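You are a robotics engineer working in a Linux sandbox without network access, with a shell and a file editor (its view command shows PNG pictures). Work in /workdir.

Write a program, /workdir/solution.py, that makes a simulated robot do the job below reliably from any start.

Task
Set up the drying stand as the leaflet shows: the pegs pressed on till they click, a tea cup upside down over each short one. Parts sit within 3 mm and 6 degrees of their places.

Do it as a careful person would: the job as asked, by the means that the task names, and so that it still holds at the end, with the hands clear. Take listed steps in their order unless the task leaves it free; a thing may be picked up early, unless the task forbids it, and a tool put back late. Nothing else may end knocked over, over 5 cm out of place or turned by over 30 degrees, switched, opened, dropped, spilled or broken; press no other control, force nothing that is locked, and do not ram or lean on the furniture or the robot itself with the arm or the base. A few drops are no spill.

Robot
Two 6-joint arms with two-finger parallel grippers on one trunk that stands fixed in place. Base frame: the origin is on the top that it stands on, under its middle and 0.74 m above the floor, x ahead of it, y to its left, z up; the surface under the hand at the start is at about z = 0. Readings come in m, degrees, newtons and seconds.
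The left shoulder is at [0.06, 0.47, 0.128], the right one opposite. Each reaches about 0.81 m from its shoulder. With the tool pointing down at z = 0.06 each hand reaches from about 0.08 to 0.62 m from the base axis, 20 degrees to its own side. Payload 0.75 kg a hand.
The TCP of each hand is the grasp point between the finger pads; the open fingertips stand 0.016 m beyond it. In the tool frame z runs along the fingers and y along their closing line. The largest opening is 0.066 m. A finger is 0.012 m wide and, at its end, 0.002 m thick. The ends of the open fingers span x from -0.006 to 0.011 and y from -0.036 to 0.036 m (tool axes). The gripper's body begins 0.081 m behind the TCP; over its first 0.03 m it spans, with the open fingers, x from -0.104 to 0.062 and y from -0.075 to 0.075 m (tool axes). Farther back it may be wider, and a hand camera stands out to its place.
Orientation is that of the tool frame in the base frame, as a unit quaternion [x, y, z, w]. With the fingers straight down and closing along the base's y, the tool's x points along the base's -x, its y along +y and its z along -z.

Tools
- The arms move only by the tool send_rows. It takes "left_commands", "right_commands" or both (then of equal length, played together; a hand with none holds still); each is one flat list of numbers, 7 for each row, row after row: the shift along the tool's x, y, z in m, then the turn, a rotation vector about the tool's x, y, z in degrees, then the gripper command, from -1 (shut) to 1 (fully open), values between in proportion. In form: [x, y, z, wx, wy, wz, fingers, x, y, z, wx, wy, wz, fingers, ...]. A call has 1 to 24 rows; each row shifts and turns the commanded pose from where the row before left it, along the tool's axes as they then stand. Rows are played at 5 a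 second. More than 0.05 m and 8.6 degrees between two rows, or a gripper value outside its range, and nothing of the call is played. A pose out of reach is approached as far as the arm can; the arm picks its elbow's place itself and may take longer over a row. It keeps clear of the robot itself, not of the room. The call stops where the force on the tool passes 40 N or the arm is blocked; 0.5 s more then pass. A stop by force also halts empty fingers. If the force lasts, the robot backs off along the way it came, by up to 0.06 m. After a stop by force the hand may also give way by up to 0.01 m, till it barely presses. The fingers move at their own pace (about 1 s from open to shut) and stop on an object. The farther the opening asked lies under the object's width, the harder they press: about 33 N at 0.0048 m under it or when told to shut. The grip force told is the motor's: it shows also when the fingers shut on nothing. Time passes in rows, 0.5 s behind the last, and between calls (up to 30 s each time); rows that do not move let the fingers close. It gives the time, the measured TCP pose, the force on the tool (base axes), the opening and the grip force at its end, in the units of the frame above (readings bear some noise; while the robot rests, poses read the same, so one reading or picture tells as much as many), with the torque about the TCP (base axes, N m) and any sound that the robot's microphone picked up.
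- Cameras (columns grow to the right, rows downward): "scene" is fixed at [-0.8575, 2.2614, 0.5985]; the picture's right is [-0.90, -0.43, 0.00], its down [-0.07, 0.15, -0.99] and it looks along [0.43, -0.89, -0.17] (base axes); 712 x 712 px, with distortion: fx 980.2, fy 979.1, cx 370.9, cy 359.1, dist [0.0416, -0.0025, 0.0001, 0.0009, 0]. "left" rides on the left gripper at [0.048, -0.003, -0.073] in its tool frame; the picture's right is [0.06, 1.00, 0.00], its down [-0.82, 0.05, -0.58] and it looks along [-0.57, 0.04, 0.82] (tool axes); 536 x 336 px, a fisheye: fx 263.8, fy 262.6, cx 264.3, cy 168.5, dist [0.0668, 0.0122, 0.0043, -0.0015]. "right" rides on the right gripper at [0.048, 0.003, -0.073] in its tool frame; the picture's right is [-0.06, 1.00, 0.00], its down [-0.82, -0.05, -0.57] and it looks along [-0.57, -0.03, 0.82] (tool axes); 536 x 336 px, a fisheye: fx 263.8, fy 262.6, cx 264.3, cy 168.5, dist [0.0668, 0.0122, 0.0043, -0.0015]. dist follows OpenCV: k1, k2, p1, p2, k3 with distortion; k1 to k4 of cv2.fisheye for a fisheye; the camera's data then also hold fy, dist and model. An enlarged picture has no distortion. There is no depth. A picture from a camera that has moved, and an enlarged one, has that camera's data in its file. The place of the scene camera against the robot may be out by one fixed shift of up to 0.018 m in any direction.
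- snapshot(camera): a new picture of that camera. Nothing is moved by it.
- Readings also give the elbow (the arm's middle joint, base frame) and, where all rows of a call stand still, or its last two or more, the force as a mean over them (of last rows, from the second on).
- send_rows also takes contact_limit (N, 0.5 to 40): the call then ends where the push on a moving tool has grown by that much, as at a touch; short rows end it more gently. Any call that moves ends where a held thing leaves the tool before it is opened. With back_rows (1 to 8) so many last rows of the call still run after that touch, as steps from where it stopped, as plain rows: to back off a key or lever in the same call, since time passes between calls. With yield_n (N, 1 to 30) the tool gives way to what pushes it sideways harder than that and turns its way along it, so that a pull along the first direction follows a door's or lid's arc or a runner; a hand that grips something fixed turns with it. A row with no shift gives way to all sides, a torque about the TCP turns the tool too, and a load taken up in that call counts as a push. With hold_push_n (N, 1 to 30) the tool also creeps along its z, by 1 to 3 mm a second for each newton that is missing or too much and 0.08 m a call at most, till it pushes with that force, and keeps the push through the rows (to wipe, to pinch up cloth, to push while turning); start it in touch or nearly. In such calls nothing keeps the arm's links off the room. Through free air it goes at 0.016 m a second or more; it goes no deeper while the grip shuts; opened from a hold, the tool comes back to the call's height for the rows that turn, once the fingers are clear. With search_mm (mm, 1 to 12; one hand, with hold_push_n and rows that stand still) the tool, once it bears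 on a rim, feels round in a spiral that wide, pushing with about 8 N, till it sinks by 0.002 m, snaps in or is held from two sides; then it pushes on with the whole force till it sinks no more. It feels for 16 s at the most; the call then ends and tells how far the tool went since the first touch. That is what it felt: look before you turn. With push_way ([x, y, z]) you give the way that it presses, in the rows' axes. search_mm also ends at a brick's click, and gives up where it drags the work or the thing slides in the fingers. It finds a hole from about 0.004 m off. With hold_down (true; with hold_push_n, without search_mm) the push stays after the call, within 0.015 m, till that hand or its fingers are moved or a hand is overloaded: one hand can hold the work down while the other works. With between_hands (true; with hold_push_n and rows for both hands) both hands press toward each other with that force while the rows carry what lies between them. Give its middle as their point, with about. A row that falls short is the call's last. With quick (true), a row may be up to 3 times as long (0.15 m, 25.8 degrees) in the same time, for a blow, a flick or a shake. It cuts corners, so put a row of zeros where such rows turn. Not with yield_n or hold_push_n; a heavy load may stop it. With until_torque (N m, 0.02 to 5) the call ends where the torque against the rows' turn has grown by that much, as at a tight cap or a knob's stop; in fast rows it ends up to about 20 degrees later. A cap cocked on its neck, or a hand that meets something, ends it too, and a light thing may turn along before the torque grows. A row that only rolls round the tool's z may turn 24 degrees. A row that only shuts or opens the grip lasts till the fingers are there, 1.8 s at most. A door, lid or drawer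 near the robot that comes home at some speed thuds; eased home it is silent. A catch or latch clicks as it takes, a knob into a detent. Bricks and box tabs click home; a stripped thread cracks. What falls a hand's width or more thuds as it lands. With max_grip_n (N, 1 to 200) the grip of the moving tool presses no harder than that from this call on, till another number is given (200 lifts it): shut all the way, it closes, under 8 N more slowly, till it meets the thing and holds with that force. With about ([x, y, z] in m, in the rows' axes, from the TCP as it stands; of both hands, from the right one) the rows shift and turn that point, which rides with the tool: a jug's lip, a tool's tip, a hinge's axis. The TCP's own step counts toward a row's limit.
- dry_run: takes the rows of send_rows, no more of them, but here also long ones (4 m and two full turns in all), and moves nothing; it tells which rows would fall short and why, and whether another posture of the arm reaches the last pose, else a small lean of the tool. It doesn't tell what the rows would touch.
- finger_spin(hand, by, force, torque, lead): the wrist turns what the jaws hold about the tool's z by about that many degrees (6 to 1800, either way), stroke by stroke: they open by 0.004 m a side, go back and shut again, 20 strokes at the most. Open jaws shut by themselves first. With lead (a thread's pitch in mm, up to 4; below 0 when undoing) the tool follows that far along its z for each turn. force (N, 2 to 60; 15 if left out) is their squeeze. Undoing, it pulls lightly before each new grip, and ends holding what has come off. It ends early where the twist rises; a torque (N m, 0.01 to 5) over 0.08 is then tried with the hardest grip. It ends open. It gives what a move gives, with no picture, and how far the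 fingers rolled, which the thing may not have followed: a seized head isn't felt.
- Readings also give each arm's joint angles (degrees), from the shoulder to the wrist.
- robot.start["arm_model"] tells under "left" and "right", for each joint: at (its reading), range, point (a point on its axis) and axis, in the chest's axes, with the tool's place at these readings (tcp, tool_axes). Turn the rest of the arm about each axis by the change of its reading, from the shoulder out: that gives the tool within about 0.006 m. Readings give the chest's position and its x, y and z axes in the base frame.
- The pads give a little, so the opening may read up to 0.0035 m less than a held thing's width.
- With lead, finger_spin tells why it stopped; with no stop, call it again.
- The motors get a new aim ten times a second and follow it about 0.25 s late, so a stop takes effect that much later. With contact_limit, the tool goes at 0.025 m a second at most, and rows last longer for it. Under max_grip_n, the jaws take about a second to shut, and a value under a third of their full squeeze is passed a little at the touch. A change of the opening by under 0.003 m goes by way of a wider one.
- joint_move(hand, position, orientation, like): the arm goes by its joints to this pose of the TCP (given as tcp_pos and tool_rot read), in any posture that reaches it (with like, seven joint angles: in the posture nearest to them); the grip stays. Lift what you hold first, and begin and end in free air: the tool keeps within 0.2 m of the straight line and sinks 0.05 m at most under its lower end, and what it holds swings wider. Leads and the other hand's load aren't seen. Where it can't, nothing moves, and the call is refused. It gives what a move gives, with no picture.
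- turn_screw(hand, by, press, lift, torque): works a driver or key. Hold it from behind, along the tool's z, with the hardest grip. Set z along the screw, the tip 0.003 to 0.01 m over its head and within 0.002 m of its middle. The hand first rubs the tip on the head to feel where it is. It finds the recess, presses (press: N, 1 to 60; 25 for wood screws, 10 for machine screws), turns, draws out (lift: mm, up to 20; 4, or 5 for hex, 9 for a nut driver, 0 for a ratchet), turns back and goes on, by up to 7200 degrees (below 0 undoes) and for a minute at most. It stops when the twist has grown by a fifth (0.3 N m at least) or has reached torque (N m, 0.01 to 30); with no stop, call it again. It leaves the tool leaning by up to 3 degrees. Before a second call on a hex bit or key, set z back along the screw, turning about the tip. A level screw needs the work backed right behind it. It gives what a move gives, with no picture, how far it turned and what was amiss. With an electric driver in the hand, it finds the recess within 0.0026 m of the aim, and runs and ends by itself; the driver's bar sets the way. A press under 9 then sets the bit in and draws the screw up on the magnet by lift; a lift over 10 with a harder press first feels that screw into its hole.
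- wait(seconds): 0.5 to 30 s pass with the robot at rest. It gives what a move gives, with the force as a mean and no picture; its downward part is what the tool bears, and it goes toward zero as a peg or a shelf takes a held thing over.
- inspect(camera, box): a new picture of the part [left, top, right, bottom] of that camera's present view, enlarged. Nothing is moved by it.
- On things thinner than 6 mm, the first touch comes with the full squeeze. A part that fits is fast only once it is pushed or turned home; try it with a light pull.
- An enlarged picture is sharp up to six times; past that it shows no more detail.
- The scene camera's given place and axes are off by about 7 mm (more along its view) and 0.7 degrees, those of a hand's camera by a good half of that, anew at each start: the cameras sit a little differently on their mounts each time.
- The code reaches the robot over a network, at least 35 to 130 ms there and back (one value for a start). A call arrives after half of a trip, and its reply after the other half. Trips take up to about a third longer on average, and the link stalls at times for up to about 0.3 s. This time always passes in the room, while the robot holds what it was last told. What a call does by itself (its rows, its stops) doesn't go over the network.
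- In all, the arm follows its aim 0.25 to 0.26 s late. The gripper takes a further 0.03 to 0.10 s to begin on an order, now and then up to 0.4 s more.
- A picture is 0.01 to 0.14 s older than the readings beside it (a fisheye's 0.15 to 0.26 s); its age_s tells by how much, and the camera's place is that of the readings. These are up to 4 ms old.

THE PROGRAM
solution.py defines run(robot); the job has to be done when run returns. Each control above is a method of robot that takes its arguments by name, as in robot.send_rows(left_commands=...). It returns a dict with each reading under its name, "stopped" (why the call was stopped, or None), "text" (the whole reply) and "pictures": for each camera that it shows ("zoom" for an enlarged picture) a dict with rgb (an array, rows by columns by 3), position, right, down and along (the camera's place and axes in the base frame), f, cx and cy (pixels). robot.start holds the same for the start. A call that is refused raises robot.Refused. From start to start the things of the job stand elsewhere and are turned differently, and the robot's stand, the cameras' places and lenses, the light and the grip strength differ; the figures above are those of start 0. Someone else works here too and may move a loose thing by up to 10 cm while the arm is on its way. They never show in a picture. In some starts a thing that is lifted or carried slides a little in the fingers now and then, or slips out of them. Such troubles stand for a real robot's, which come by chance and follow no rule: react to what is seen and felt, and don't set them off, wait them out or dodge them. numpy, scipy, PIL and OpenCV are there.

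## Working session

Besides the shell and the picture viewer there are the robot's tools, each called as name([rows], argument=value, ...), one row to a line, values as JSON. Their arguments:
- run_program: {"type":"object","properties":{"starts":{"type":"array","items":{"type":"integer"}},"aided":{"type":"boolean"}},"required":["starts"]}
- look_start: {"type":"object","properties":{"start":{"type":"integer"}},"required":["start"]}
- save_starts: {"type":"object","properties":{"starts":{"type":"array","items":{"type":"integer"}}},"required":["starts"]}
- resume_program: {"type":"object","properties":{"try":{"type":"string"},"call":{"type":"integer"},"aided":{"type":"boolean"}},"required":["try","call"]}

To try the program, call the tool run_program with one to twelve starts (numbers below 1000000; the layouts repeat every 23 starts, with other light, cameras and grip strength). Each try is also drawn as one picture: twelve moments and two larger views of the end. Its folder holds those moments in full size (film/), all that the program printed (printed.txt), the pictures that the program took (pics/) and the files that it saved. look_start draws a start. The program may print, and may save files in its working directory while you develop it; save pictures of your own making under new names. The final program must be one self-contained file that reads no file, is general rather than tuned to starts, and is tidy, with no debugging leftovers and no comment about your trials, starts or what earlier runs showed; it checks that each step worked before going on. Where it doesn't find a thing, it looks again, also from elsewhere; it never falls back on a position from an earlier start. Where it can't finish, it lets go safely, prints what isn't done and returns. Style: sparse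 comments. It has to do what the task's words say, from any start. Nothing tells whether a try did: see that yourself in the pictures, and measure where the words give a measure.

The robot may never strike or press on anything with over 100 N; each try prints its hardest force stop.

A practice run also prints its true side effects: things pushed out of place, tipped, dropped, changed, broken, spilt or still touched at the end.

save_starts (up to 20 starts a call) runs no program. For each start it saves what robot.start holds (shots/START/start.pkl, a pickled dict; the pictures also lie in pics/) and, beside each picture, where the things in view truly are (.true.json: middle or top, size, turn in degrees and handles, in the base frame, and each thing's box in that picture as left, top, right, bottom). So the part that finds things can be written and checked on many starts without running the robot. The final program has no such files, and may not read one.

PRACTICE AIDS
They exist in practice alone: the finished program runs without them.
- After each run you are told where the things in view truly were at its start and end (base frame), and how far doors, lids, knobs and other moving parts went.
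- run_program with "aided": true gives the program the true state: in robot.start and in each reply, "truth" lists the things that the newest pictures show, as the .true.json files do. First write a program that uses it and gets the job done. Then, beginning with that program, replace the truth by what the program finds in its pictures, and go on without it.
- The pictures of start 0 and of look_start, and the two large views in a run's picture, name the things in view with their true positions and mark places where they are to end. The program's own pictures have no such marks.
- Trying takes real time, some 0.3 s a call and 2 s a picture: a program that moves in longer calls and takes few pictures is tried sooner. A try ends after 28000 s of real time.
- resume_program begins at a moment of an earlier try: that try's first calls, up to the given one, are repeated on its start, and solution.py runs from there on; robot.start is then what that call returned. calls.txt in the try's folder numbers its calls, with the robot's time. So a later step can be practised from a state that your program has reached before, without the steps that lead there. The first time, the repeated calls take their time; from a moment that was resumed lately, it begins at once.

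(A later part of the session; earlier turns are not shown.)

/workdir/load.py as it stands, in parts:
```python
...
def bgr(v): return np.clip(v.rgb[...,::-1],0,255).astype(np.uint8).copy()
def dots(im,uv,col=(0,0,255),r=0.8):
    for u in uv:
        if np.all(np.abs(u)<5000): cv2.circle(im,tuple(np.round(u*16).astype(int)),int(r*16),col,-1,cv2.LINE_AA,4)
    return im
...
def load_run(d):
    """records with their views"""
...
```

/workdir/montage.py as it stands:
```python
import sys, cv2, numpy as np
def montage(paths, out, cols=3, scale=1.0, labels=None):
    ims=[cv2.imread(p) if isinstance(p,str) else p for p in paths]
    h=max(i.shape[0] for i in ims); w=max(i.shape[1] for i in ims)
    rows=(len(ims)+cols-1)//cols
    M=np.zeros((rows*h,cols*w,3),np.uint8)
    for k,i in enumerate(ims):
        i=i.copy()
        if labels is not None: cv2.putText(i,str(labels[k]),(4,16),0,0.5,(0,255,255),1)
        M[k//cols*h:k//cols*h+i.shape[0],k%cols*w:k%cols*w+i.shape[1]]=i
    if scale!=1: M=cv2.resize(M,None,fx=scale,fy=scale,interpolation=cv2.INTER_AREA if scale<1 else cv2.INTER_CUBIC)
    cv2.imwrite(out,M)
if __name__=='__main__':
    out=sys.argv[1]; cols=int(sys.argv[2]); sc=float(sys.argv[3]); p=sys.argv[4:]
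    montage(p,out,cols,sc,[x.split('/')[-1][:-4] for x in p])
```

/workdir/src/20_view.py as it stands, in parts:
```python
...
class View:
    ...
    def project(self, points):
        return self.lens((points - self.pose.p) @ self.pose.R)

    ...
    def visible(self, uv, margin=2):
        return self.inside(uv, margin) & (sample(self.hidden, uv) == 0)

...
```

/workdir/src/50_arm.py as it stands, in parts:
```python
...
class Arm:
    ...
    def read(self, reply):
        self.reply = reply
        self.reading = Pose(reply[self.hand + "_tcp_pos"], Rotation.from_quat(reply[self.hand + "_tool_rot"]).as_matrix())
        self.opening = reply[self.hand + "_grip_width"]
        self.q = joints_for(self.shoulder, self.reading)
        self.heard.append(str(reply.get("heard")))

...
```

```bash
cd /workdir && grep -v "^  " runs/012_start13/trace.txt | cut -c1-170 | awk 'NR>0' | grep -v "travel" | sed -n '1,200p'
```

```text
short peg right cost 0.3 lean -15 turn 0 [0.311 0.053 0.   ]
 refit [-0.  -0.6  0.   0.   0.   0. ] [[140 140]]
 down [ 0.5 -0.7  1.3 -0.2  0.1 -0.1]
 grip 0.017 31.2 [ 1.1 -0.   0.9  0.1  0.1 -0.1]
 inhand [-0.  -0.  -0.1  0.1  0.7  0. ] foot [0.3 0.1 0.1] [[81 85]] 0.017
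 inhand [ 1.2  0.1 -2.2  0.2 -0.5  0.2] foot [0.3 0.1 2.5] [[83 85]] 0.017
 MISSED [-0.1 -0.2 -1.2 -0.5  0.5  0.3]
 inhand [-0.  -0.  -0.1  0.   0.5  0. ] foot [0.3 0.1 0.1] [[80 87]] 0.017
 inhand [ 1.2 -0.1 -2.1 -0.  -0.7  0. ] foot [0.2 0.1 2.3] [[82 85]] 0.017
 MISSED [ 0.2  0.5 -3.  -0.3  0.3 -0. ]
 inhand [ 0.1  0.1 -0.  -0.1 -0.5 -0.1] foot [-0.2 -0.2  0. ] [[81 84]] 0.017
 inhand [ 1.4  0.  -2.1 -0.2 -2.  -0.5] foot [-0.2 -0.3  2.4] [[84 84]] 0.017
 MISSED [-0.7 -0.  -0.7 -0.7  0.3  0.2]
 seated [-0.5 -0.8  1.1 -3.   2.  -0.1] {'snap', 'None'}
 placed [-0.3 -0.4  0.  -0.   0.   2.6] [[140 140]]
short peg right cost 0.0 lean 0 turn 0 [ 0.12  -0.145  0.   ]
 refit [ 0.5 -0.6  0.   0.   0.   0. ] [[141 141]]
 down [ 0.7  0.1  1.  -0.2  0.1 -0.2]
 grip 0.0167 31.4 [ 0.7 -0.   0.7 -0.2  0.1 -0.2]
 inhand [ 0.5 -0.  -0.1  0.2  0.6 -0. ] foot [ 0.7 -0.5  0.1] [[90 94]] 0.0167
 inhand [ 1.3  0.1 -1.6  0.3 -0.5  0.3] foot [ 0.8 -0.6  1.6] [[90 92]] 0.0167
 MISSED [ 0.5  0.4 -1.1 -0.4  0.3 -0. ]
 inhand [ 0.2 -0.  -0.1 -0.4  0.4  0. ] foot [ 0.1 -0.4  0.1] [[88 94]] 0.0167
 inhand [ 0.9 -0.2 -1.5 -0.7 -0.7  0.4] foot [ 0.2 -0.6  1.5] [[88 94]] 0.0167
 MISSED [ 0.8 -0.  -0.7 -0.2  0.4 -0.2]
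 inhand [ 0.   0.  -0.1 -0.2  0.1 -0. ] foot [-0.  -0.2  0.1] [[88 93]] 0.0167
 inhand [ 0.7 -0.  -1.2 -0.3 -0.8  0.1] foot [ 0.1 -0.3  1.2] [[91 94]] 0.0167
 MISSED [ 0.4 -0.3 -2.6 -0.6  0.4 -0. ]
 seated [ 0.2 -0.2  1.9 -2.3  2.5 -0. ] {'snap', 'None'}
 placed [ 0.4  0.8  0.2 -0.   0.   0.8] [[109 141]]
short peg right cost 0.0 lean 0 turn 0 [0.213 0.02  0.   ]
 refit [-0.1 -0.9  0.   0.   0.   0. ] [[141 141]]
 down [ 0.3 -0.6  0.8 -0.1  0.   0.1]
 grip 0.0171 31.0 [-0.3 -0.3  0.4 -0.1  0.2  0. ]
 inhand [ 0.4 -0.1 -0.1 -0.2  0.6  0. ] foot [ 0.5 -0.6  0.1] [[87 94]] 0.0171
 inhand [ 1.3 -0.2 -1.6 -0.3 -0.5 -0.1] foot [ 0.5 -0.8  1.6] [[88 95]] 0.0171
 seated [ 0.2 -0.3  1.  -0.8  1.6 -0. ] {'snap', 'None'}
 placed [-0.3  0.1  0.2 -0.1  0.1  9.6] [[129 141]]
short peg right cost 0.0 lean 0 turn 0 [ 0.229 -0.043  0.   ]
 refit [ 0.2 -0.6  0.   0.   0.   0. ] [[140 140]]
 down [ 0.1  0.1  1.2 -0.1 -0.   0.2]
 grip 0.0179 30.6 [-0.2 -0.1 -1.4 -0.  -0.   0.3]
 inhand [ 0.1 -0.  -0.1  0.1  0.5  0. ] foot [ 0.3 -0.3  0.1] [[82 96]] 0.0179
 inhand [ 0.7 -0.1 -1.2  0.1 -0.4  0.1] foot [ 0.4 -0.4  1.2] [[82 96]] 0.0179
 MISSED [ 0.5 -0.3 -2.8 -0.4  0.9  0.1]
 inhand [ 0.   0.1 -0.1 -0.1  0.3  0. ] foot [-0.  -0.3  0.1] [[83 96]] 0.0179
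 inhand [ 0.6 -0.  -1.1 -0.4 -0.5  0.4] foot [ 0.  -0.4  1.1] [[83 98]] 0.0179
 MISSED [ 2.5  0.7  2.   0.1 -0.1 -0.1]
 inhand [ 0.1 -0.1 -0.  -0.1 -0.1  0. ] foot [ 0. -0.  0.] [[83 96]] 0.0179
 inhand [ 0.6 -0.1 -1.1 -0.3 -0.9  0.3] foot [ 0.1 -0.1  1.1] [[83 98]] 0.0179
 MISSED [ 0.7 -0.3 -2.7 -0.5  0.6  0. ]
 seated [ 0.4 -0.2  1.5 -1.5  3.6  0.1] {'snap', 'None'}
 placed [ 0.1 -0.2  0.  -0.   0.2  1.7] [[114 141]]
cup right cost 0.2 lean 12 turn 0 [ 0.338 -0.427  0.   ]
 refit [-0.3  0.7  0.   0.   0.   0. ] [[130 140]]
 down [-0.3  0.1  1.2 -0.   0.3  0.1]
 grip 0.0458 30.8 [-0.2 -0.2  0.6 -0.2  0.2 -0. ]
 inhand [-0.6 -0.1  0.   0.1 -0.2 -0.2] foot [-0.   0.7  0.1] [[ 70 106]] 0.0458
 inhand [-2.3  0.   1.5  0.4  3.  -0.2] foot [ 0.1  0.7 -1. ] [[ 70 106]] 0.0458
 seated [-1.2 -1.   0.4 -0.6  0.6  0.2] {'None'}
 placed [-0.8 -0.5 -0.   0.1 -0.1 -4.8] [[119 140]]
cup right cost 0.0 lean 0 turn 0 [ 0.45  -0.422  0.   ]
 refit [0. 0. 0. 0. 0. 0.] [[  0 140]]
 down [ 0.9 -0.5  2.  -0.1  0.  -0.2]
 grip 0.0 24.6 [ 0.2 -0.4  0.5  0.  -0.1 -0.7]
 inhand [0. 0. 0. 0. 0. 0.] foot [0. 0. 0.] [[ 0 70]] 0.0
 inhand [0. 0. 0. 0. 0. 0.] foot [0. 0. 0.] [[ 0 70]] 0.0
 seated [ 3.5  2.7 18.   0.7 -1.4  0.1] set()
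 placed [0. 0. 0. 0. 0. 0.] [[  0 140]]
cup right cost 0.0 lean 0 turn 0 [ 0.567 -0.493  0.   ]
 refit [ 0.2 -0.  -0.   0.   0.   0. ] [[130 140]]
 down [ 0.5 -1.   1.9  0.  -0.4  0.1]
 grip 0.0456 31.3 [-0.  -1.2  0.6  0.1 -0.2  0.1]
 inhand [ 0.6 -0.   0.3 -0.  -0.5  0. ] foot [ 0.2 -0.2 -0.3] [[ 78 103]] 0.0456
 inhand [-1.1 -0.1  2.   0.1  2.  -0.2] foot [ 0.3 -0.1 -2. ] [[ 82 104]] 0.0456
 seated [ 1.   0.6  0.6 -0.2  0.2  0.1] {'None'}
 placed [ 0.8  1.1 -0.1  0.2  0.1 -2.2] [[124 140]]
cup right cost 0.0 lean 0 turn 0 [ 0.253 -0.517  0.   ]
 refit [-0.7  0.  -0.   0.   0.   0. ] [[117 140]]
 down [-0.9  0.4  1.  -0.1 -0.2 -0.1]
 grip 0.0461 31.0 [-0.7 -0.4 -0.6 -0.  -0.1  0.1]
 inhand [ 0.2 -0.2  0.1  0.2 -0.   0. ] foot [ 0.4  0.1 -0.1] [[ 72 103]] 0.0463
 inhand [-2.6 -0.2  2.9  0.9  4.   2.6] foot [ 0.7  0.3 -2.8] [[ 77 105]] 0.0463
 seated [-0.2 -0.3  0.9 -0.3  0.8 -0.1] {'None'}
 placed [-0.9 -0.5 -0.1  0.2  0.1  0.5] [[140 140]]
hoop right cost 1.9 lean 35 turn 90 [0.233 0.152 0.   ]
 refit [-0.6 -0.6 -0.  -0.   0.   0.4] [[132 140]]
 down [-0.2 -0.8 -0.  -0.2 -0.   0.3]
 grip 0.0492 30.6 [ 0.1  0.7  0.5  0.  -0.1  0.2]
 inhand [ 0.2  0.1  0.4 -0.2 -0.6  0.1] foot [ 0.3 -0.5 -0.4] [[130 140]] 0.0492
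 inhand [-4.2  0.1  4.3 -0.4  7.5 -0.1] foot [ 0.2  0.  -0.7] [[130 140]] 0.0492
 seated [-0.2  0.1 -0.1 -1.2  0.6 -0.1] {'None'}
 placed [ 0.2  2.6  0.2 -0.2 -0.  -0. ] [[127 140]]
hoop right cost 0.9 lean -15 turn 90 [ 0.421 -0.001  0.   ]
 refit [-0.3 -0.2 -0.  -0.  -0.  -0.4] [[103 140]]
 down [-0.8  0.1  0.5  0.2  0.3  0.1]
 grip 0.0492 31.0 [-1.7  0.4 -0.5  0.   0.3  0.1]
 inhand [-0.1 -0.  -0.   0.1  0.6 -0.1] foot [ 0.1 -0.3 -0. ] [[111 112]] 0.0492
 inhand [-2.3 -0.   0.3  0.3  3.2 -0.1] foot [ 0.3 -0.4 -0.8] [[110 113]] 0.0492
 MISSED [ 1.   0.7 -0.6 -0.2  0.3  0. ]
 inhand [-0.3 -0.1 -0.   0.1  0.5  0.1] foot [ 0.2 -0.  -0. ] [[110 112]] 0.0492
 inhand [-3.2 -0.1  0.7  0.4  3.8  0.2] foot [ 0.4 -0.1 -1.4] [[111 113]] 0.0492
 MISSED [-1.3 -0.5 -2.9 -0.8  0.9 -0. ]
 inhand [-0.2  0.  -0.  -0.   0.3 -0. ] foot [-0. -0. -0.] [[110 112]] 0.0492
 inhand [-0.7  0.1 -0.5 -0.3  1.2 -0.1] foot [-0.3 -0.2  0.3] [[109 112]] 0.0492
 MISSED [-0.2 -1.1 -0.1 -0.7  0.4 -0.2]
 seated [ 1.   0.6 35.4  0.3 -0.1  0.3] {'None'}
 placed [-0.9 -1.5  0.  -0.  -0.   0.1] [[ 72 140]]
hoop right cost 2.9 lean 24 turn 90 [0.39  0.042 0.   ]
 refit [-0.4 -0.3 -0.   0.   0.   0.3] [[126 140]]
 down [-0.5  0.3  1.  -0.  -0.  -0.1]
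 grip 0.0493 30.9 [ 0.7  2.3  1.5  0.5 -0.3 -0.1]
 inhand [-0.8 -0.1  0.3  0.1 -1.4 -0.1] foot [0.1 2.  0.1] [[134 140]] 0.0493
 inhand [-0.9 -0.2  1.1  0.1 -1.6 -0.1] foot [ 0.2  2.6 -0.6] [[133 140]] 0.0493
 MISSED [ 1.3  1.4 -0.5 -0.4 -0.3 -0.2]
 inhand [ 0.4 -0.   0.3  0.  -0.7 -0. ] foot [ 0.1  0.4 -0.4] [[133 140]] 0.0493
 inhand [ 2.8 -0.   0.2  0.1 -4.7 -0. ] foot [ 0.   1.2 -1.1] [[133 140]] 0.0493
 seated [ 0.2  0.5 -0.2 -1.   0.6  0. ] {'None'}
 placed [ 0.4 -0.1  0.1  0.   0.  -0. ] [[60 77]]
hoop left cost 0.7 lean 24 turn 90 [0.364 0.151 0.   ]
 refit [-0.4 -0.1 -0.   0.   0.   0.1] [[133 140]]
 down [-0.5 -0.   0.2  0.1  0.2  0. ]
 grip 0.0494 30.9 [-0.3  0.4  0.4  0.1  0.2  0. ]
 inhand [-0.4  0.1  0.  -0.1 -0.2 -0.1] foot [ 0.2 -0.5  0.1] [[129 140]] 0.0494
 inhand [-0.9  0.   0.4 -0.3  0.6 -0.1] foot [ 0.2 -0.5  0. ] [[129 140]] 0.0494
 MISSED [-0.1 -0.7 -1.   0.4  0.1  0.3]
 inhand [ 0.3 -0.   0.2 -0.  -0.3  0.2] foot [ 0.1 -0.  -0.3] [[ 95 140]] 0.0494
 inhand [ 0.1 -0.1  0.7 -0.1 -0.2  0.3] foot [ 0.1 -0.3 -0.7] [[ 97 140]] 0.0494
 MISSED [-0.1 -0.7 -1.4  0.5 -0.1  0.1]
 inhand [-0.2  0.  -0.  -0.   0.   0.1] foot [ 0.1 -0.1  0.1] [[127 140]] 0.0494
 inhand [-0.6  0.  -0.1 -0.   0.7  0.1] foot [0.1 0.1 0.4] [[129 140]] 0.0494
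 seated [ 0.5 -0.5  0.   0.7  0.3 -0.1] {'None'}
 placed [ 0.5  1.2  0.1 -0.   0.   0. ] [[ 64 140]]
spoon holder right cost 0.1 lean 0 turn 0 [ 0.245 -0.428  0.   ]
 refit [-0.7  0.   0.   0.  -0.   0.2] [[140 140]]
 down [0.7 0.6 2.4 0.1 0.  0.1]
 grip 0.0551 31.1 [0.6 0.3 1.6 0.1 0.  0. ]
 inhand [ 0.  -0.1 -0.   0.  -0.3  0.1] foot [-0.3  0.1  0. ] [[ 96 111]] 0.0551
 inhand [ 0.4 -0.6 -1.8  0.2  4.2 -1.3] foot [4.4 1.  1.9] [[ 84 111]] 0.0551
 MISSED [ 0.9  0.3 -0.1 -0.3  0.5 -0.2]
 inhand [ 0.   0.  -0.1  0.1  0.3 -0. ] foot [0.3 0.1 0.1] [[101 110]] 0.0551
 inhand [ 0.   0.  -0.1  0.2  0.4 -0. ] foot [0.4 0.2 0.1] [[103 110]] 0.0551
 MISSED [-0.1 -0.3 -0.2 -0.6  0.7  0.1]
 inhand [-0.  -0.  -0.   0.1  0.   0. ] foot [0.  0.1 0. ] [[103 110]] 0.0551
 inhand [ 0.3 -1.  -2.9 -0.4  6.8 -2.5] foot [6.8 1.  3.3] [[ 85 111]] 0.0551
 MISSED [-0.1 -0.  -1.1 -0.6  0.7 -0.4]
 seated [ 0.7  0.6 17.  -1.4  1.7 -0.1] {'None'}
 placed [-0.  -0.7  0.2  0.   0.1 -0.3] [[116 140]]
divider right cost 0.0 lean 0 turn 0 [ 0.128 -0.002  0.006]
 refit [-0.6  0.3 -0.  -0.  -0.  -0.1] [[185 192]]
 down [-0.1 -0.4 -0.5  0.1  0.3  0.1]
 grip 0.0019 31.0 [ 0.  -0.7 -1.7 -0.1  0.   0.2]
 inhand [-0.9 -0.1 -0.  -0.2 -0.  -0. ] foot [-0.2  0.9  0. ] [[60 71]] 0.0019
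 inhand [-3.2 -0.2 -0.8 -0.3  1.2 -0.1] foot [-0.3  1.6  0.9] [[63 72]] 0.0019
 MISSED [ 0.4  1.2 -0.4 -0.8  1.   0.1]
 inhand [-0.3 -0.   0.  -0.   0.3  0. ] foot [-0.  -0.1 -0. ] [[60 70]] 0.0019
 inhand [-2.9 -0.1 -1.3 -0.1  3.1  0.1] foot [ 0.1 -1.2  1.4] [[66 77]] 0.0019
 MISSED [ 0.6  0.4 -0.  -0.7  1.  -0.3]
 inhand [-0.1 -0.   0.  -0.   0.5  0. ] foot [ 0.  -0.6 -0. ] [[63 73]] 0.0019
 inhand [-2.5 -0.1 -1.3 -0.   3.2  0.2] foot [ 0.2 -1.7  1.5] [[67 78]] 0.0019
 MISSED [-0.9 -0.5 -0.4 -0.6  1.2 -0. ]
 seated [-0.1  0.4  3.  -0.2  0.3  0.1] {'None'}
 placed [-0.3 -0.2  0.  -0.  -0.   0.7] [[135 140]]
tall peg right cost 0.0 lean 0 turn 0 [ 0.242 -0.307  0.   ]
 refit [-0.4 -0.7 -0.   0.   0.   0. ] [[138 144]]
 down [ 0.1 -0.2  2.7  0.1 -0.4 -0.3]
 grip 0.0167 31.0 [ 0.5 -0.8  0.2 -0.  -0.1 -0.2]
 inhand [-0.  -0.1  0.   0.3  0.   0. ] foot [ 0.3  0.1 -0. ] [[ 67 101]] 0.0167
 inhand [-0.4 -0.1  0.4  0.3  0.3  0.3] foot [ 0.4  0.2 -0.4] [[ 71 104]] 0.0167
 MISSED [ 1.7  0.9 -0.1 -0.2  0.4 -0.3]
 inhand [-0.   0.   0.1  0.1  0.   0. ] foot [ 0.   0.  -0.1] [[ 68 102]] 0.0167
 inhand [-0.4  0.   0.4  0.1  0.3  0.6] foot [ 0.   0.1 -0.4] [[ 71 104]] 0.0167
 MISSED [ 0.4 -0.4  0.5 -0.5  0.8  0. ]
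 inhand [ 0.3 -0.1  0.  -0.1 -0.3 -0. ] foot [-0.  0. -0.] [[ 66 101]] 0.0167
 inhand [ 0.8 -0.1 -0.4 -0.2 -0.7 -0.1] foot [-0.  -0.   0.4] [[66 99]] 0.0167
 MISSED [ 2.1  1.1  1.4 -0.2  0.1  0.1]
 seated [-0.  -0.1  9.6 -1.8  3.6 -0.2] {'None'}
 placed [-0.9  1.5 -0.   0.   0.   6.9] [[ 56 146]]
```

View /workdir/runs/012_start13/film.png

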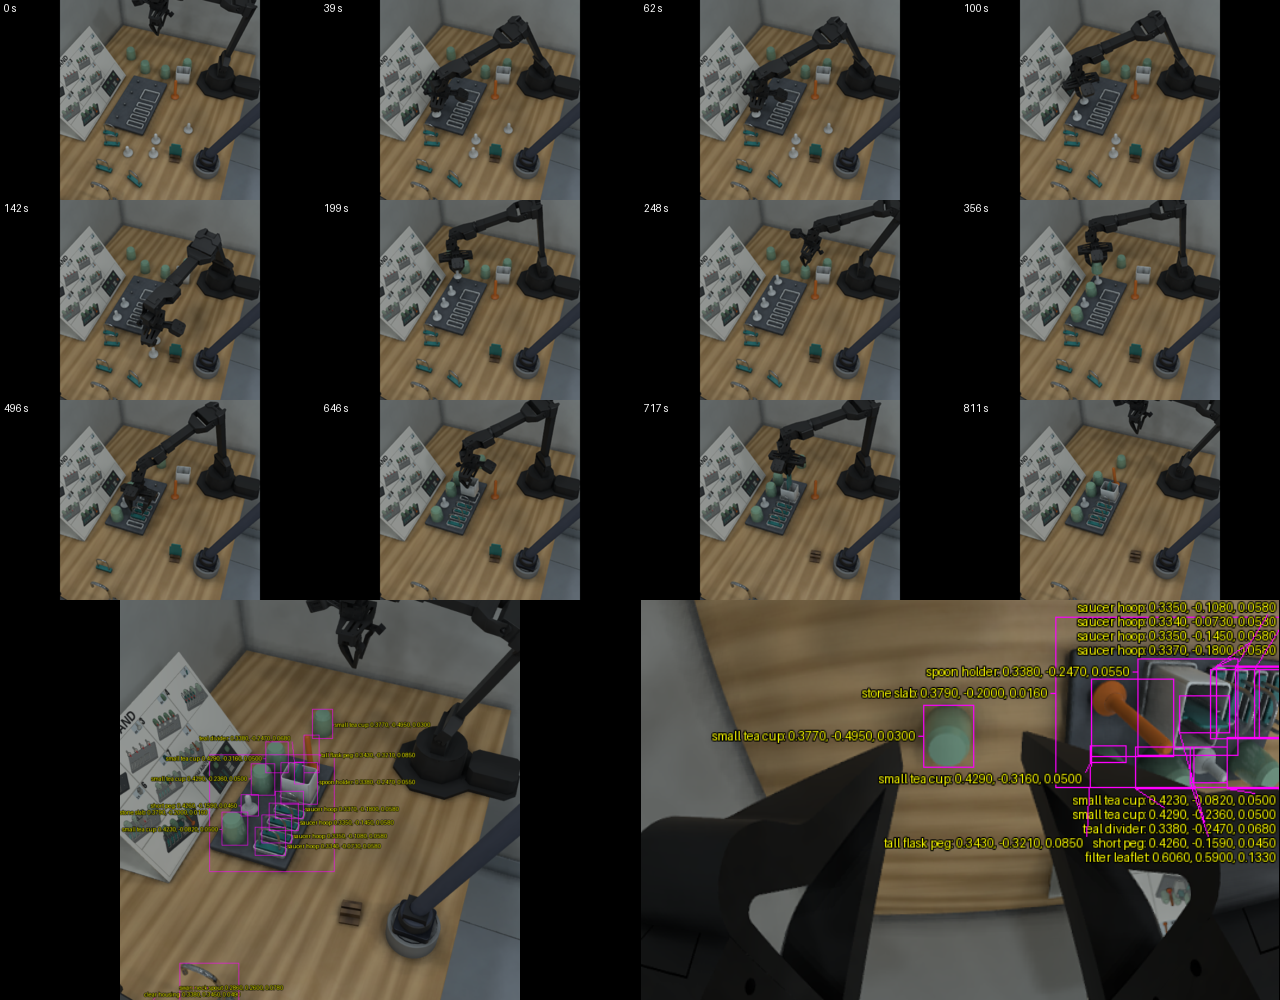

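```bash
cd /workdir && sed -n '1,75p' runs/012_start13/trace.txt | cut -c1-120; echo ......; awk '/^tall peg/{f=1} f' runs/012_start13/trace.txt | cut -c1-120
```

```text
short peg right cost 0.3 lean -15 turn 0 [0.311 0.053 0.   ]
 travel left z 0.28 score 0.174 [ 0.6  0.4  0.7 -0.1  0.   0.1] 8.2
 travel right z 0.29 score 0.031 [ 0.7 -0.3  0.   0.1 -0.1 -0.1] 18.7
 refit [-0.  -0.6  0.   0.   0.   0. ] [[140 140]]
 down [ 0.5 -0.7  1.3 -0.2  0.1 -0.1]
  align [-0.5  0.9  0.   0.3 -0.2  0.1]
 grip 0.017 31.2 [ 1.1 -0.   0.9  0.1  0.1 -0.1]
 travel right z 0.14 score 0.006 [ 0.3  0.1  0.2  0.1 -0.   0.2] 27.4
 inhand [-0.  -0.  -0.1  0.1  0.7  0. ] foot [0.3 0.1 0.1] [[81 85]] 0.017
 inhand [ 1.2  0.1 -2.2  0.2 -0.5  0.2] foot [0.3 0.1 2.5] [[83 85]] 0.017
  lower [ 0.5  0.6  8.9  0.1 -0.1 -0.2] 0.0 N []
  lower [-0.2 -0.7  2.2 -0.4  0.3 -0.2] 0.9 N ['None']
  lower [-0.9 -1.2 -1.4 -0.7  0.5 -0.2] 0.4 N ['None']
  align [ 1.1  1.5  0.   0.9 -0.7  0.2]
  align [ 1.9  1.3  0.   0.9 -0.9 -0.1]
  align [ 0.8 -0.5  0.   0.4 -0.6  0.1]
  align [ 0.2 -0.9  0.   0.3 -0.5  0.1]
  align [ 0.  -0.3  0.   0.4 -0.6 -0.3]
  lower [-0.   0.3  6.2 -0.4  0.5  0.3] 0.0 N []
  lower [-0.1 -0.2  4.8 -0.5  0.5  0.3] 4.6 N ['None']
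 MISSED [-0.1 -0.2 -1.2 -0.5  0.5  0.3]
 inhand [-0.  -0.  -0.1  0.   0.5  0. ] foot [0.3 0.1 0.1] [[80 87]] 0.017
 inhand [ 1.2 -0.1 -2.1 -0.  -0.7  0. ] foot [0.2 0.1 2.3] [[82 85]] 0.017
  lower [ 0.2  0.4  9.5  0.3 -0.4  0.1] 0.0 N []
  lower [-0.7 -1.   0.4 -0.5  0.2  0.2] -2.0 N ['None']
  align [ 1.1  1.5  0.   0.8 -0.5 -0.2]
  align [ 1.4  1.3  0.   0.6 -0.7  0.1]
  align [ 0.1 -0.   0.   0.3 -0.4  0.1]
  lower [ 0.2  0.4  9.2 -0.1  0.2 -0.1] 0.0 N []
  lower [ 0.4  0.2  4.7 -0.3  0.3 -0.1] 1.1 N ['None']
  lower [ 0.2  0.5  3.  -0.3  0.3 -0. ] 4.1 N ['None']
 MISSED [ 0.2  0.5 -3.  -0.3  0.3 -0. ]
 inhand [ 0.1  0.1 -0.  -0.1 -0.5 -0.1] foot [-0.2 -0.2  0. ] [[81 84]] 0.017
 inhand [ 1.4  0.  -2.1 -0.2 -2.  -0.5] foot [-0.2 -0.3  2.4] [[84 84]] 0.017
  lower [0.5 1.  9.  0.2 0.1 0. ] 0.0 N []
  lower [-0.7  0.2  1.5 -0.5  0.2  0. ] 0.7 N ['None']
  lower [-1.2 -0.1 -0.9 -0.8  0.4 -0. ] -0.4 N ['None']
  align [ 1.5  0.4  0.   1.  -0.6  0. ]
  align [ 0.5  1.5  0.   1.1 -0.6  0. ]
  align [-0.4  0.4  0.   0.8 -0.4  0.1]
  align [ 0.6 -0.2  0.   0.8 -0.4  0.1]
  align [ 0.6 -0.2  0.   0.7 -0.4  0.1]
  align [-0.4  0.8  0.   0.7 -0.4  0.1]
  align [-0.3 -0.4  0.   0.6 -0.3 -0.2]
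  lower [-0.1  1.   6.5 -0.4  0.3  0.2] -0.4 N []
  lower [-0.7 -0.   5.3 -0.7  0.3  0.2] 5.4 N ['None']
 MISSED [-0.7 -0.  -0.7 -0.7  0.3  0.2]
  lower [-1.  -0.4 42.5 -0.3  0.2 -0.2] 0.0 N []
  lower [ 1.3  2.2 43.2  0.3 -0.3  0.1] 1.7 N ['None']
  lower [ 0.   0.1 35.6 -0.4  0.5  0.1] 2.4 N ['None']
  lower [ 1.3  1.  29.6 -0.5  0.5 -0.1] 3.5 N ['None']
  lower [-2.  -1.7 19.6 -1.8  1.7 -0. ] 1.5 N ['None']
  lower [-0.   0.1 13.5 -1.8  1.5 -0.1] 1.4 N ['None']
  lower [ 1.5  0.5 10.2 -1.8  1.4 -0. ] 5.1 N ['None']
  lower [ 1.2  0.4  8.7 -2.   1.6 -0.1] 9.6 N ['None']
  lower [ 1.2  0.3  6.3 -2.3  1.7 -0.1] 13.8 N ['None']
  lower [ 0.7  0.   6.  -2.5  1.8 -0. ] 18.7 N ['None']
  lower [-0.5 -0.8  5.1 -3.   2.  -0.1] 22.4 N ['snap']
 seated [-0.5 -0.8  1.1 -3.   2.  -0.1] {'snap', 'None'}
 placed [-0.3 -0.4  0.  -0.   0.   2.6] [[140 140]]
short peg right cost 0.0 lean 0 turn 0 [ 0.12  -0.145  0.   ]
 travel right z 0.12 score 0.012 [-0.5  0.3  0.1  0.2 -0.2 -0.2] 80.3
 refit [ 0.5 -0.6  0.   0.   0.   0. ] [[141 141]]
 down [ 0.7  0.1  1.  -0.2  0.1 -0.2]
  align [-0.7  0.2  0.   0.3 -0.1  0.2]
 grip 0.0167 31.4 [ 0.7 -0.   0.7 -0.2  0.1 -0.2]
 travel right z 0.10 score 0.009 [ 0.6 -0.1  0.2 -0.2  0.1  0.1] 88.8
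 inhand [ 0.5 -0.  -0.1  0.2  0.6 -0. ] foot [ 0.7 -0.5  0.1] [[90 94]] 0.0167
 inhand [ 1.3  0.1 -1.6  0.3 -0.5  0.3] foot [ 0.8 -0.6  1.6] [[90 92]] 0.0167
  lower [ 0.5  0.1 10.3 -0.  -0.3  0.1] 0.0 N []
  lower [-1.  -1.2  1.7 -0.6  0.3  0.1] -1.5 N ['None']
  lower [-1.  -1.4  1.2 -0.6  0.3  0.1] 0.4 N ['None']
  lower [-0.8 -1.2  0.2 -0.6  0.3  0.1] 0.7 N ['None']
  align [ 1.3  1.6  0.   0.9 -0.7 -0.1]
  align [ 0.9  1.4  0.   0.7 -0.8  0.1]
......
tall peg right cost 0.0 lean 0 turn 0 [ 0.242 -0.307  0.   ]
 travel right z 0.17 score 0.002 [-0.6  0.2  0.2  0.1 -0.2  0.5] 735.2
 refit [-0.4 -0.7 -0.   0.   0.   0. ] [[138 144]]
 down [ 0.1 -0.2  2.7  0.1 -0.4 -0.3]
  align [ 0.3  0.6  0.   0.3 -0.   0.3]
  lower [ 0.1 -0.2  1.7  0.1 -0.4 -0.3] 0.0 N []
  lower [ 0.  -0.8 -0.2 -0.1 -0.1 -0.3] -3.1 N ['None']
 grip 0.0167 31.0 [ 0.5 -0.8  0.2 -0.  -0.1 -0.2]
 travel right z 0.17 score 0.002 [ 0.6 -0.1  0.6  0.1 -0.1 -0.2] 744.7
 inhand [-0.  -0.1  0.   0.3  0.   0. ] foot [ 0.3  0.1 -0. ] [[ 67 101]] 0.0167
 inhand [-0.4 -0.1  0.4  0.3  0.3  0.3] foot [ 0.4  0.2 -0.4] [[ 71 104]] 0.0167
  lower [-0.4 -0.7  8.   0.   0.1 -0.1] 0.0 N []
  lower [-0.5 -0.7  5.6 -0.   0.  -0.1] 4.3 N ['None']
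  lower [-1.2 -1.2  2.9 -0.3  0.5  0. ] -0.2 N ['None']
  lower [-1.5 -1.3  1.  -0.4  0.7 -0.1] 1.7 N ['None']
  lower [-2.1 -1.7 -0.5 -0.6  1.  -0.1] 0.2 N ['None']
  align [ 2.9  2.1  0.   0.8 -1.5  0.1]
  align [ 2.   1.7  0.   0.7 -1.4  0.2]
  align [-0.2 -0.8 -0.   0.4 -0.8  0.1]
  align [-0.2 -0.8  0.   0.4 -0.8 -0.1]
  align [-0.3 -0.6  0.   0.3 -0.7 -0.1]
  align [-0.   1.1  0.   0.5 -0.9 -0.1]
  align [ 0.7  0.2  0.   0.5 -1.  -0.1]
  lower [ 1.4  0.8  7.1 -0.2  0.4 -0.2] 0.0 N []
  lower [ 1.8  0.9  6.3 -0.2  0.4 -0.3] 3.1 N ['None']
  lower [ 1.7  0.9  5.9 -0.2  0.4 -0.3] 5.1 N ['None']
 MISSED [ 1.7  0.9 -0.1 -0.2  0.4 -0.3]
 inhand [-0.   0.   0.1  0.1  0.   0. ] foot [ 0.   0.  -0.1] [[ 68 102]] 0.0167
 inhand [-0.4  0.   0.4  0.1  0.3  0.6] foot [ 0.   0.1 -0.4] [[ 71 104]] 0.0167
  lower [ 0.5 -0.2  8.9  0.1 -0.2 -0.1] 0.0 N []
  lower [-0.6 -1.   5.2 -0.2  0.4 -0.2] -1.8 N ['None']
  lower [-1.5 -0.9  1.9 -0.4  0.8 -0.1] -2.4 N ['None']
  lower [-1.2 -1.3  1.4 -0.5  0.7 -0.1] 2.2 N ['None']
  lower [-2.2 -1.2 -0.8 -0.6  1.1 -0.1] 0.6 N ['None']
  align [ 2.9  1.6  0.   0.8 -1.5  0.1]
  align [ 1.1  0.7  0.   0.6 -1.2  0.2]
  align [ 0.9  0.3  0.   0.7 -1.2  0. ]
  align [-0.6 -0.5  0.   0.3 -0.7 -0. ]
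  align [-0.   0.2  0.   0.5 -0.9 -0. ]
  lower [ 0.2 -0.1  6.7 -0.5  0.7  0. ] 0.0 N []
  lower [ 0.4 -0.4  6.5 -0.5  0.8  0. ] 4.6 N ['None']
 MISSED [ 0.4 -0.4  0.5 -0.5  0.8  0. ]
 inhand [ 0.3 -0.1  0.  -0.1 -0.3 -0. ] foot [-0.  0. -0.] [[ 66 101]] 0.0167
 inhand [ 0.8 -0.1 -0.4 -0.2 -0.7 -0.1] foot [-0.  -0.   0.4] [[66 99]] 0.0167
  lower [-0.  -0.7  8.9 -0.1 -0.  -0.3] 0.0 N []
  lower [-0.  -0.5  6.3 -0.1 -0.  -0.3] 3.0 N ['None']
  lower [-1.2 -0.9  3.5 -0.3  0.4 -0.3] -0.0 N ['None']
  lower [-1.7 -1.4  0.7 -0.6  0.8 -0.3] -0.9 N ['None']
  lower [-1.9 -1.4 -0.  -0.6  1.  -0.3] -0.5 N ['None']
  align [ 2.8  1.9  0.   0.9 -1.5  0.3]
  align [ 1.6  0.6  0.   0.7 -1.2  0.1]
  align [-0.8 -0.5  0.   0.5 -0.7 -0.3]
  align [-0.4 -0.2  0.   0.5 -0.7 -0.3]
  align [ 0.6  0.2  0.   0.6 -0.9 -0. ]
  align [ 0.6  0.4  0.   0.6 -1.   0.2]
  align [ 0.4  0.6 -0.   0.5 -0.9  0.2]
  lower [ 1.4  0.5  7.6 -0.2  0.3  0.1] 0.0 N []
  lower [ 2.1  1.1  7.4 -0.2  0.1  0.1] 4.5 N ['None']
 MISSED [ 2.1  1.1  1.4 -0.2  0.1  0.1]
  lower [-0.5  0.2 42.4 -0.1  0.2  0.2] 0.0 N []
  lower [ 1.9  1.1 42.9  0.1 -0.3 -0.3] 0.3 N ['None']
  lower [-0.2 -0.2 41.  -0.2  0.6 -0.3] 0.7 N ['None']
  lower [ 0.3  0.2 38.6 -0.4  0.7 -0.1] 1.5 N ['None']
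  lower [ 1.   0.6 36.7 -0.4  0.7  0.1] 4.3 N ['None']
  lower [-0.6 -0.4 33.7 -0.8  1.4  0.2] 4.0 N ['None']
  lower [-1.  -0.5 29.5 -1.2  2.   0.3] -1.0 N ['None']
  lower [-0.2  0.1 27.1 -1.1  2.1  0.1] 0.5 N ['None']
  lower [ 0.4  0.3 25.2 -1.2  2.2 -0.2] 2.7 N ['None']
  lower [ 0.5  0.6 21.7 -1.3  2.6 -0.2] 0.5 N ['None']
  lower [ 0.9  0.5 19.1 -1.5  2.7  0.1] 1.5 N ['None']
  lower [-1.  -0.5 16.7 -1.8  3.4 -0. ] 2.0 N ['None']
 seated [-0.  -0.1  9.6 -1.8  3.6 -0.2] {'None'}
 placed [-0.9  1.5 -0.   0.   0.   6.9] [[ 56 146]]
 travel right z 0.26 score 0.010 [-0.2  1.   0.3  0.3 -0.2 -0. ] 810.9
```

```bash
cd /workdir; awk '/^cup/{f=1} f' runs/012_start4/trace.txt | grep -v "^  " | grep -v "travel\|inhand\|refit\| down" | cut -c1-120; ls runs/012_start13/ runs/012_start13/film; ls runs/012_start13/pics | head -5
```

```text
cup right cost 0.2 lean 12 turn 0 [ 0.258 -0.379  0.   ]
 grip 0.0455 33.0 [-1.4 -0.  -0.  -0.1  0.6  0.3]
 seated [ 1.  -1.   0.5 -0.4  0.2 -0.1] {'None'}
 placed [ 0.6  0.3 -0.   0.1 -0.   0.1] [[113 140]]
cup right cost 0.0 lean 0 turn 0 [ 0.38  -0.368  0.   ]
 grip 0.0451 32.5 [-1.   0.4  1.3 -0.3  0.9 -0.1]
 seated [1.1 1.2 0.8 0.2 0.1 0. ] {'None'}
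 placed [ 0.6  0.6 -0.  -0.2  0.  -2.8] [[116 140]]
cup right cost 0.0 lean 0 turn 0 [ 0.484 -0.44   0.   ]
 grip 0.0454 33.4 [-0.3 -1.2 -0.4  0.1 -0.3 -0. ]
 seated [ 0.6  0.7  0.6 -0.3  0.3 -0. ] {'None'}
 placed [ 0.2  0.7 -0.2  0.2  0.3 -2.1] [[116 140]]
cup right cost 0.2 lean 0 turn 0 [ 0.214 -0.479  0.   ]
 grip 0.0455 32.7 [ 1.5 -0.5  1.   0.   0.3 -0.1]
 seated [ 2.   0.8  4.5 -0.2 -0.3 -0.2] {'None'}
 placed [ 1.9  0.7 -0.1  0.1  0.2 -3.4] [[135 140]]
hoop left cost 3.6 lean -28 turn 90 [0.476 0.125 0.   ]
 grip 0.0493 32.9 [ 1.8 -2.3 -0.7 -0.3 -0.   0.3]
 seated [-0.4 -1.1 -0.8  1.   0.5 -0.1] {'None'}
 placed [-0.6  1.9  0.1  0.   0.  -0.2] [[110 140]]
hoop left cost 1.2 lean 24 turn 90 [0.405 0.067 0.   ]
 grip 0.0492 33.0 [ 0.1 -1.5  1.6  0.   0.5 -0. ]
 seated [ 0.1  0.7 -0.5  0.9  0.4  0.1] {'None'}
 placed [ 0.2  1.9  0.2 -0.1 -0.  -1. ] [[ 46 140]]
hoop left cost 0.6 lean -15 turn 90 [0.268 0.214 0.   ]
 grip 0.049 33.0 [ 1.2  0.6 -0.3  0.2  0.2 -0.3]
 seated [ 0.2 -1.4 -0.3  0.7  0.5 -0. ] {'None'}
 placed [ 0.8 -1.4  0.  -0.  -0.   0.2] [[ 69 140]]
hoop left cost 0.1 lean 12 turn 90 [0.446 0.221 0.   ]
 grip 0.0492 32.8 [-0.6 -0.3 -0.5  0.1  0.2 -0.2]
 seated [-0.   0.2 -0.6  1.3  0.3 -0. ] {'None'}
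 placed [ 0.4 -0.2  0.1 -0.  -0.   0.2] [[ 98 140]]
spoon holder right cost 0.2 lean 0 turn 0 [ 0.177 -0.131  0.   ]
 grip 0.0547 32.9 [ 0.2 -1.   0.  -0.1 -0.   0.1]
 MISSED [ 1.2  1.4  0.3 -0.1  0.1  0.1]
 MISSED [ 1.9  2.1  0.9 -0.  -0.1 -0. ]
 MISSED [ 0.1 -0.1  1.  -0.7  0.2  0.5]
 seated [ 1.   1.1 32.6 -0.3  0.   0. ] {'None'}
 placed [-0.4 -0.4 -0.1  0.   0.1  0.1] [[126 140]]
divider right cost 5.0 lean 35 turn 90 [0.18  0.164 0.006]
 grip 0.0347 32.9 [ 0.7 -0.2  1.4 -0.5  0.1 -0.4]
 MISSED [ 0.4  1.2 -2.6 -0.8  0.9 -0.1]
 seated [-0.7 -0.5  0.1 -0.4  0.6  0.3] {'None'}
 placed [ 0.5 -0.6  0.2 -0.  -0.   0.5] [[ 71 140]]
tall peg right cost 0.0 lean 0 turn 0 [ 0.326 -0.472  0.   ]
 grip 0.0167 33.3 [-0.6  0.1  2.  -0.2  0.2  0.2]
 MISSED [ 1.  -0.5  1.5 -0.4  0.4 -0.5]
 MISSED [ 1.1  0.7  1.  -0.5  0.4  0. ]
 MISSED [-0.2  0.6  0.1 -0.6  1.1  0.2]
 seated [ 0.7 -0.1 11.3 -2.8  3.1 -0.4] {'None'}
 placed [-0.9  2.6  0.   0.  -0.   9.9] [[ 39 145]]
runs/012_start13/:
calls.txt
film
film.png
log.pkl
pics
printed.txt
rec.pkl
solution.py
trace.txt

runs/012_start13/film:
00_0s.png
01_39s.png
02_62s.png
03_100s.png
04_142s.png
05_199s.png
06_248s.png
07_356s.png
08_496s.png
09_646s.png
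10_717s.png
11_811s.png
000_left.json
000_left.png
000_right.json
000_right.png
000_scene.json
```

```bash
cd /workdir && cat > t31.py <<'E'
exec(open('load.py').read())
R,slab=load_run('runs/012_start13')
ims=[];lab=[];n=-1
for name,kind,pose,v in R:
    n+=name=='pick'
    uv=v.project(np.array([[0.45,-0.422,0.03],[0.377,-0.495,0.03]]))
    if v.visible(uv).any() and n<=6:
        im=bgr(v); dots(im,uv[:1],r=3); dots(im,uv[1:],(255,0,0),r=3); ims.append(im); lab.append('%d %s'%(n,name))
print(lab)
montage(ims[-9:],'tmp/a.png',3,0.8,lab[-9:])
E
python t31.py
```

```text
['4 pick', '5 pick', '6 pick']
```

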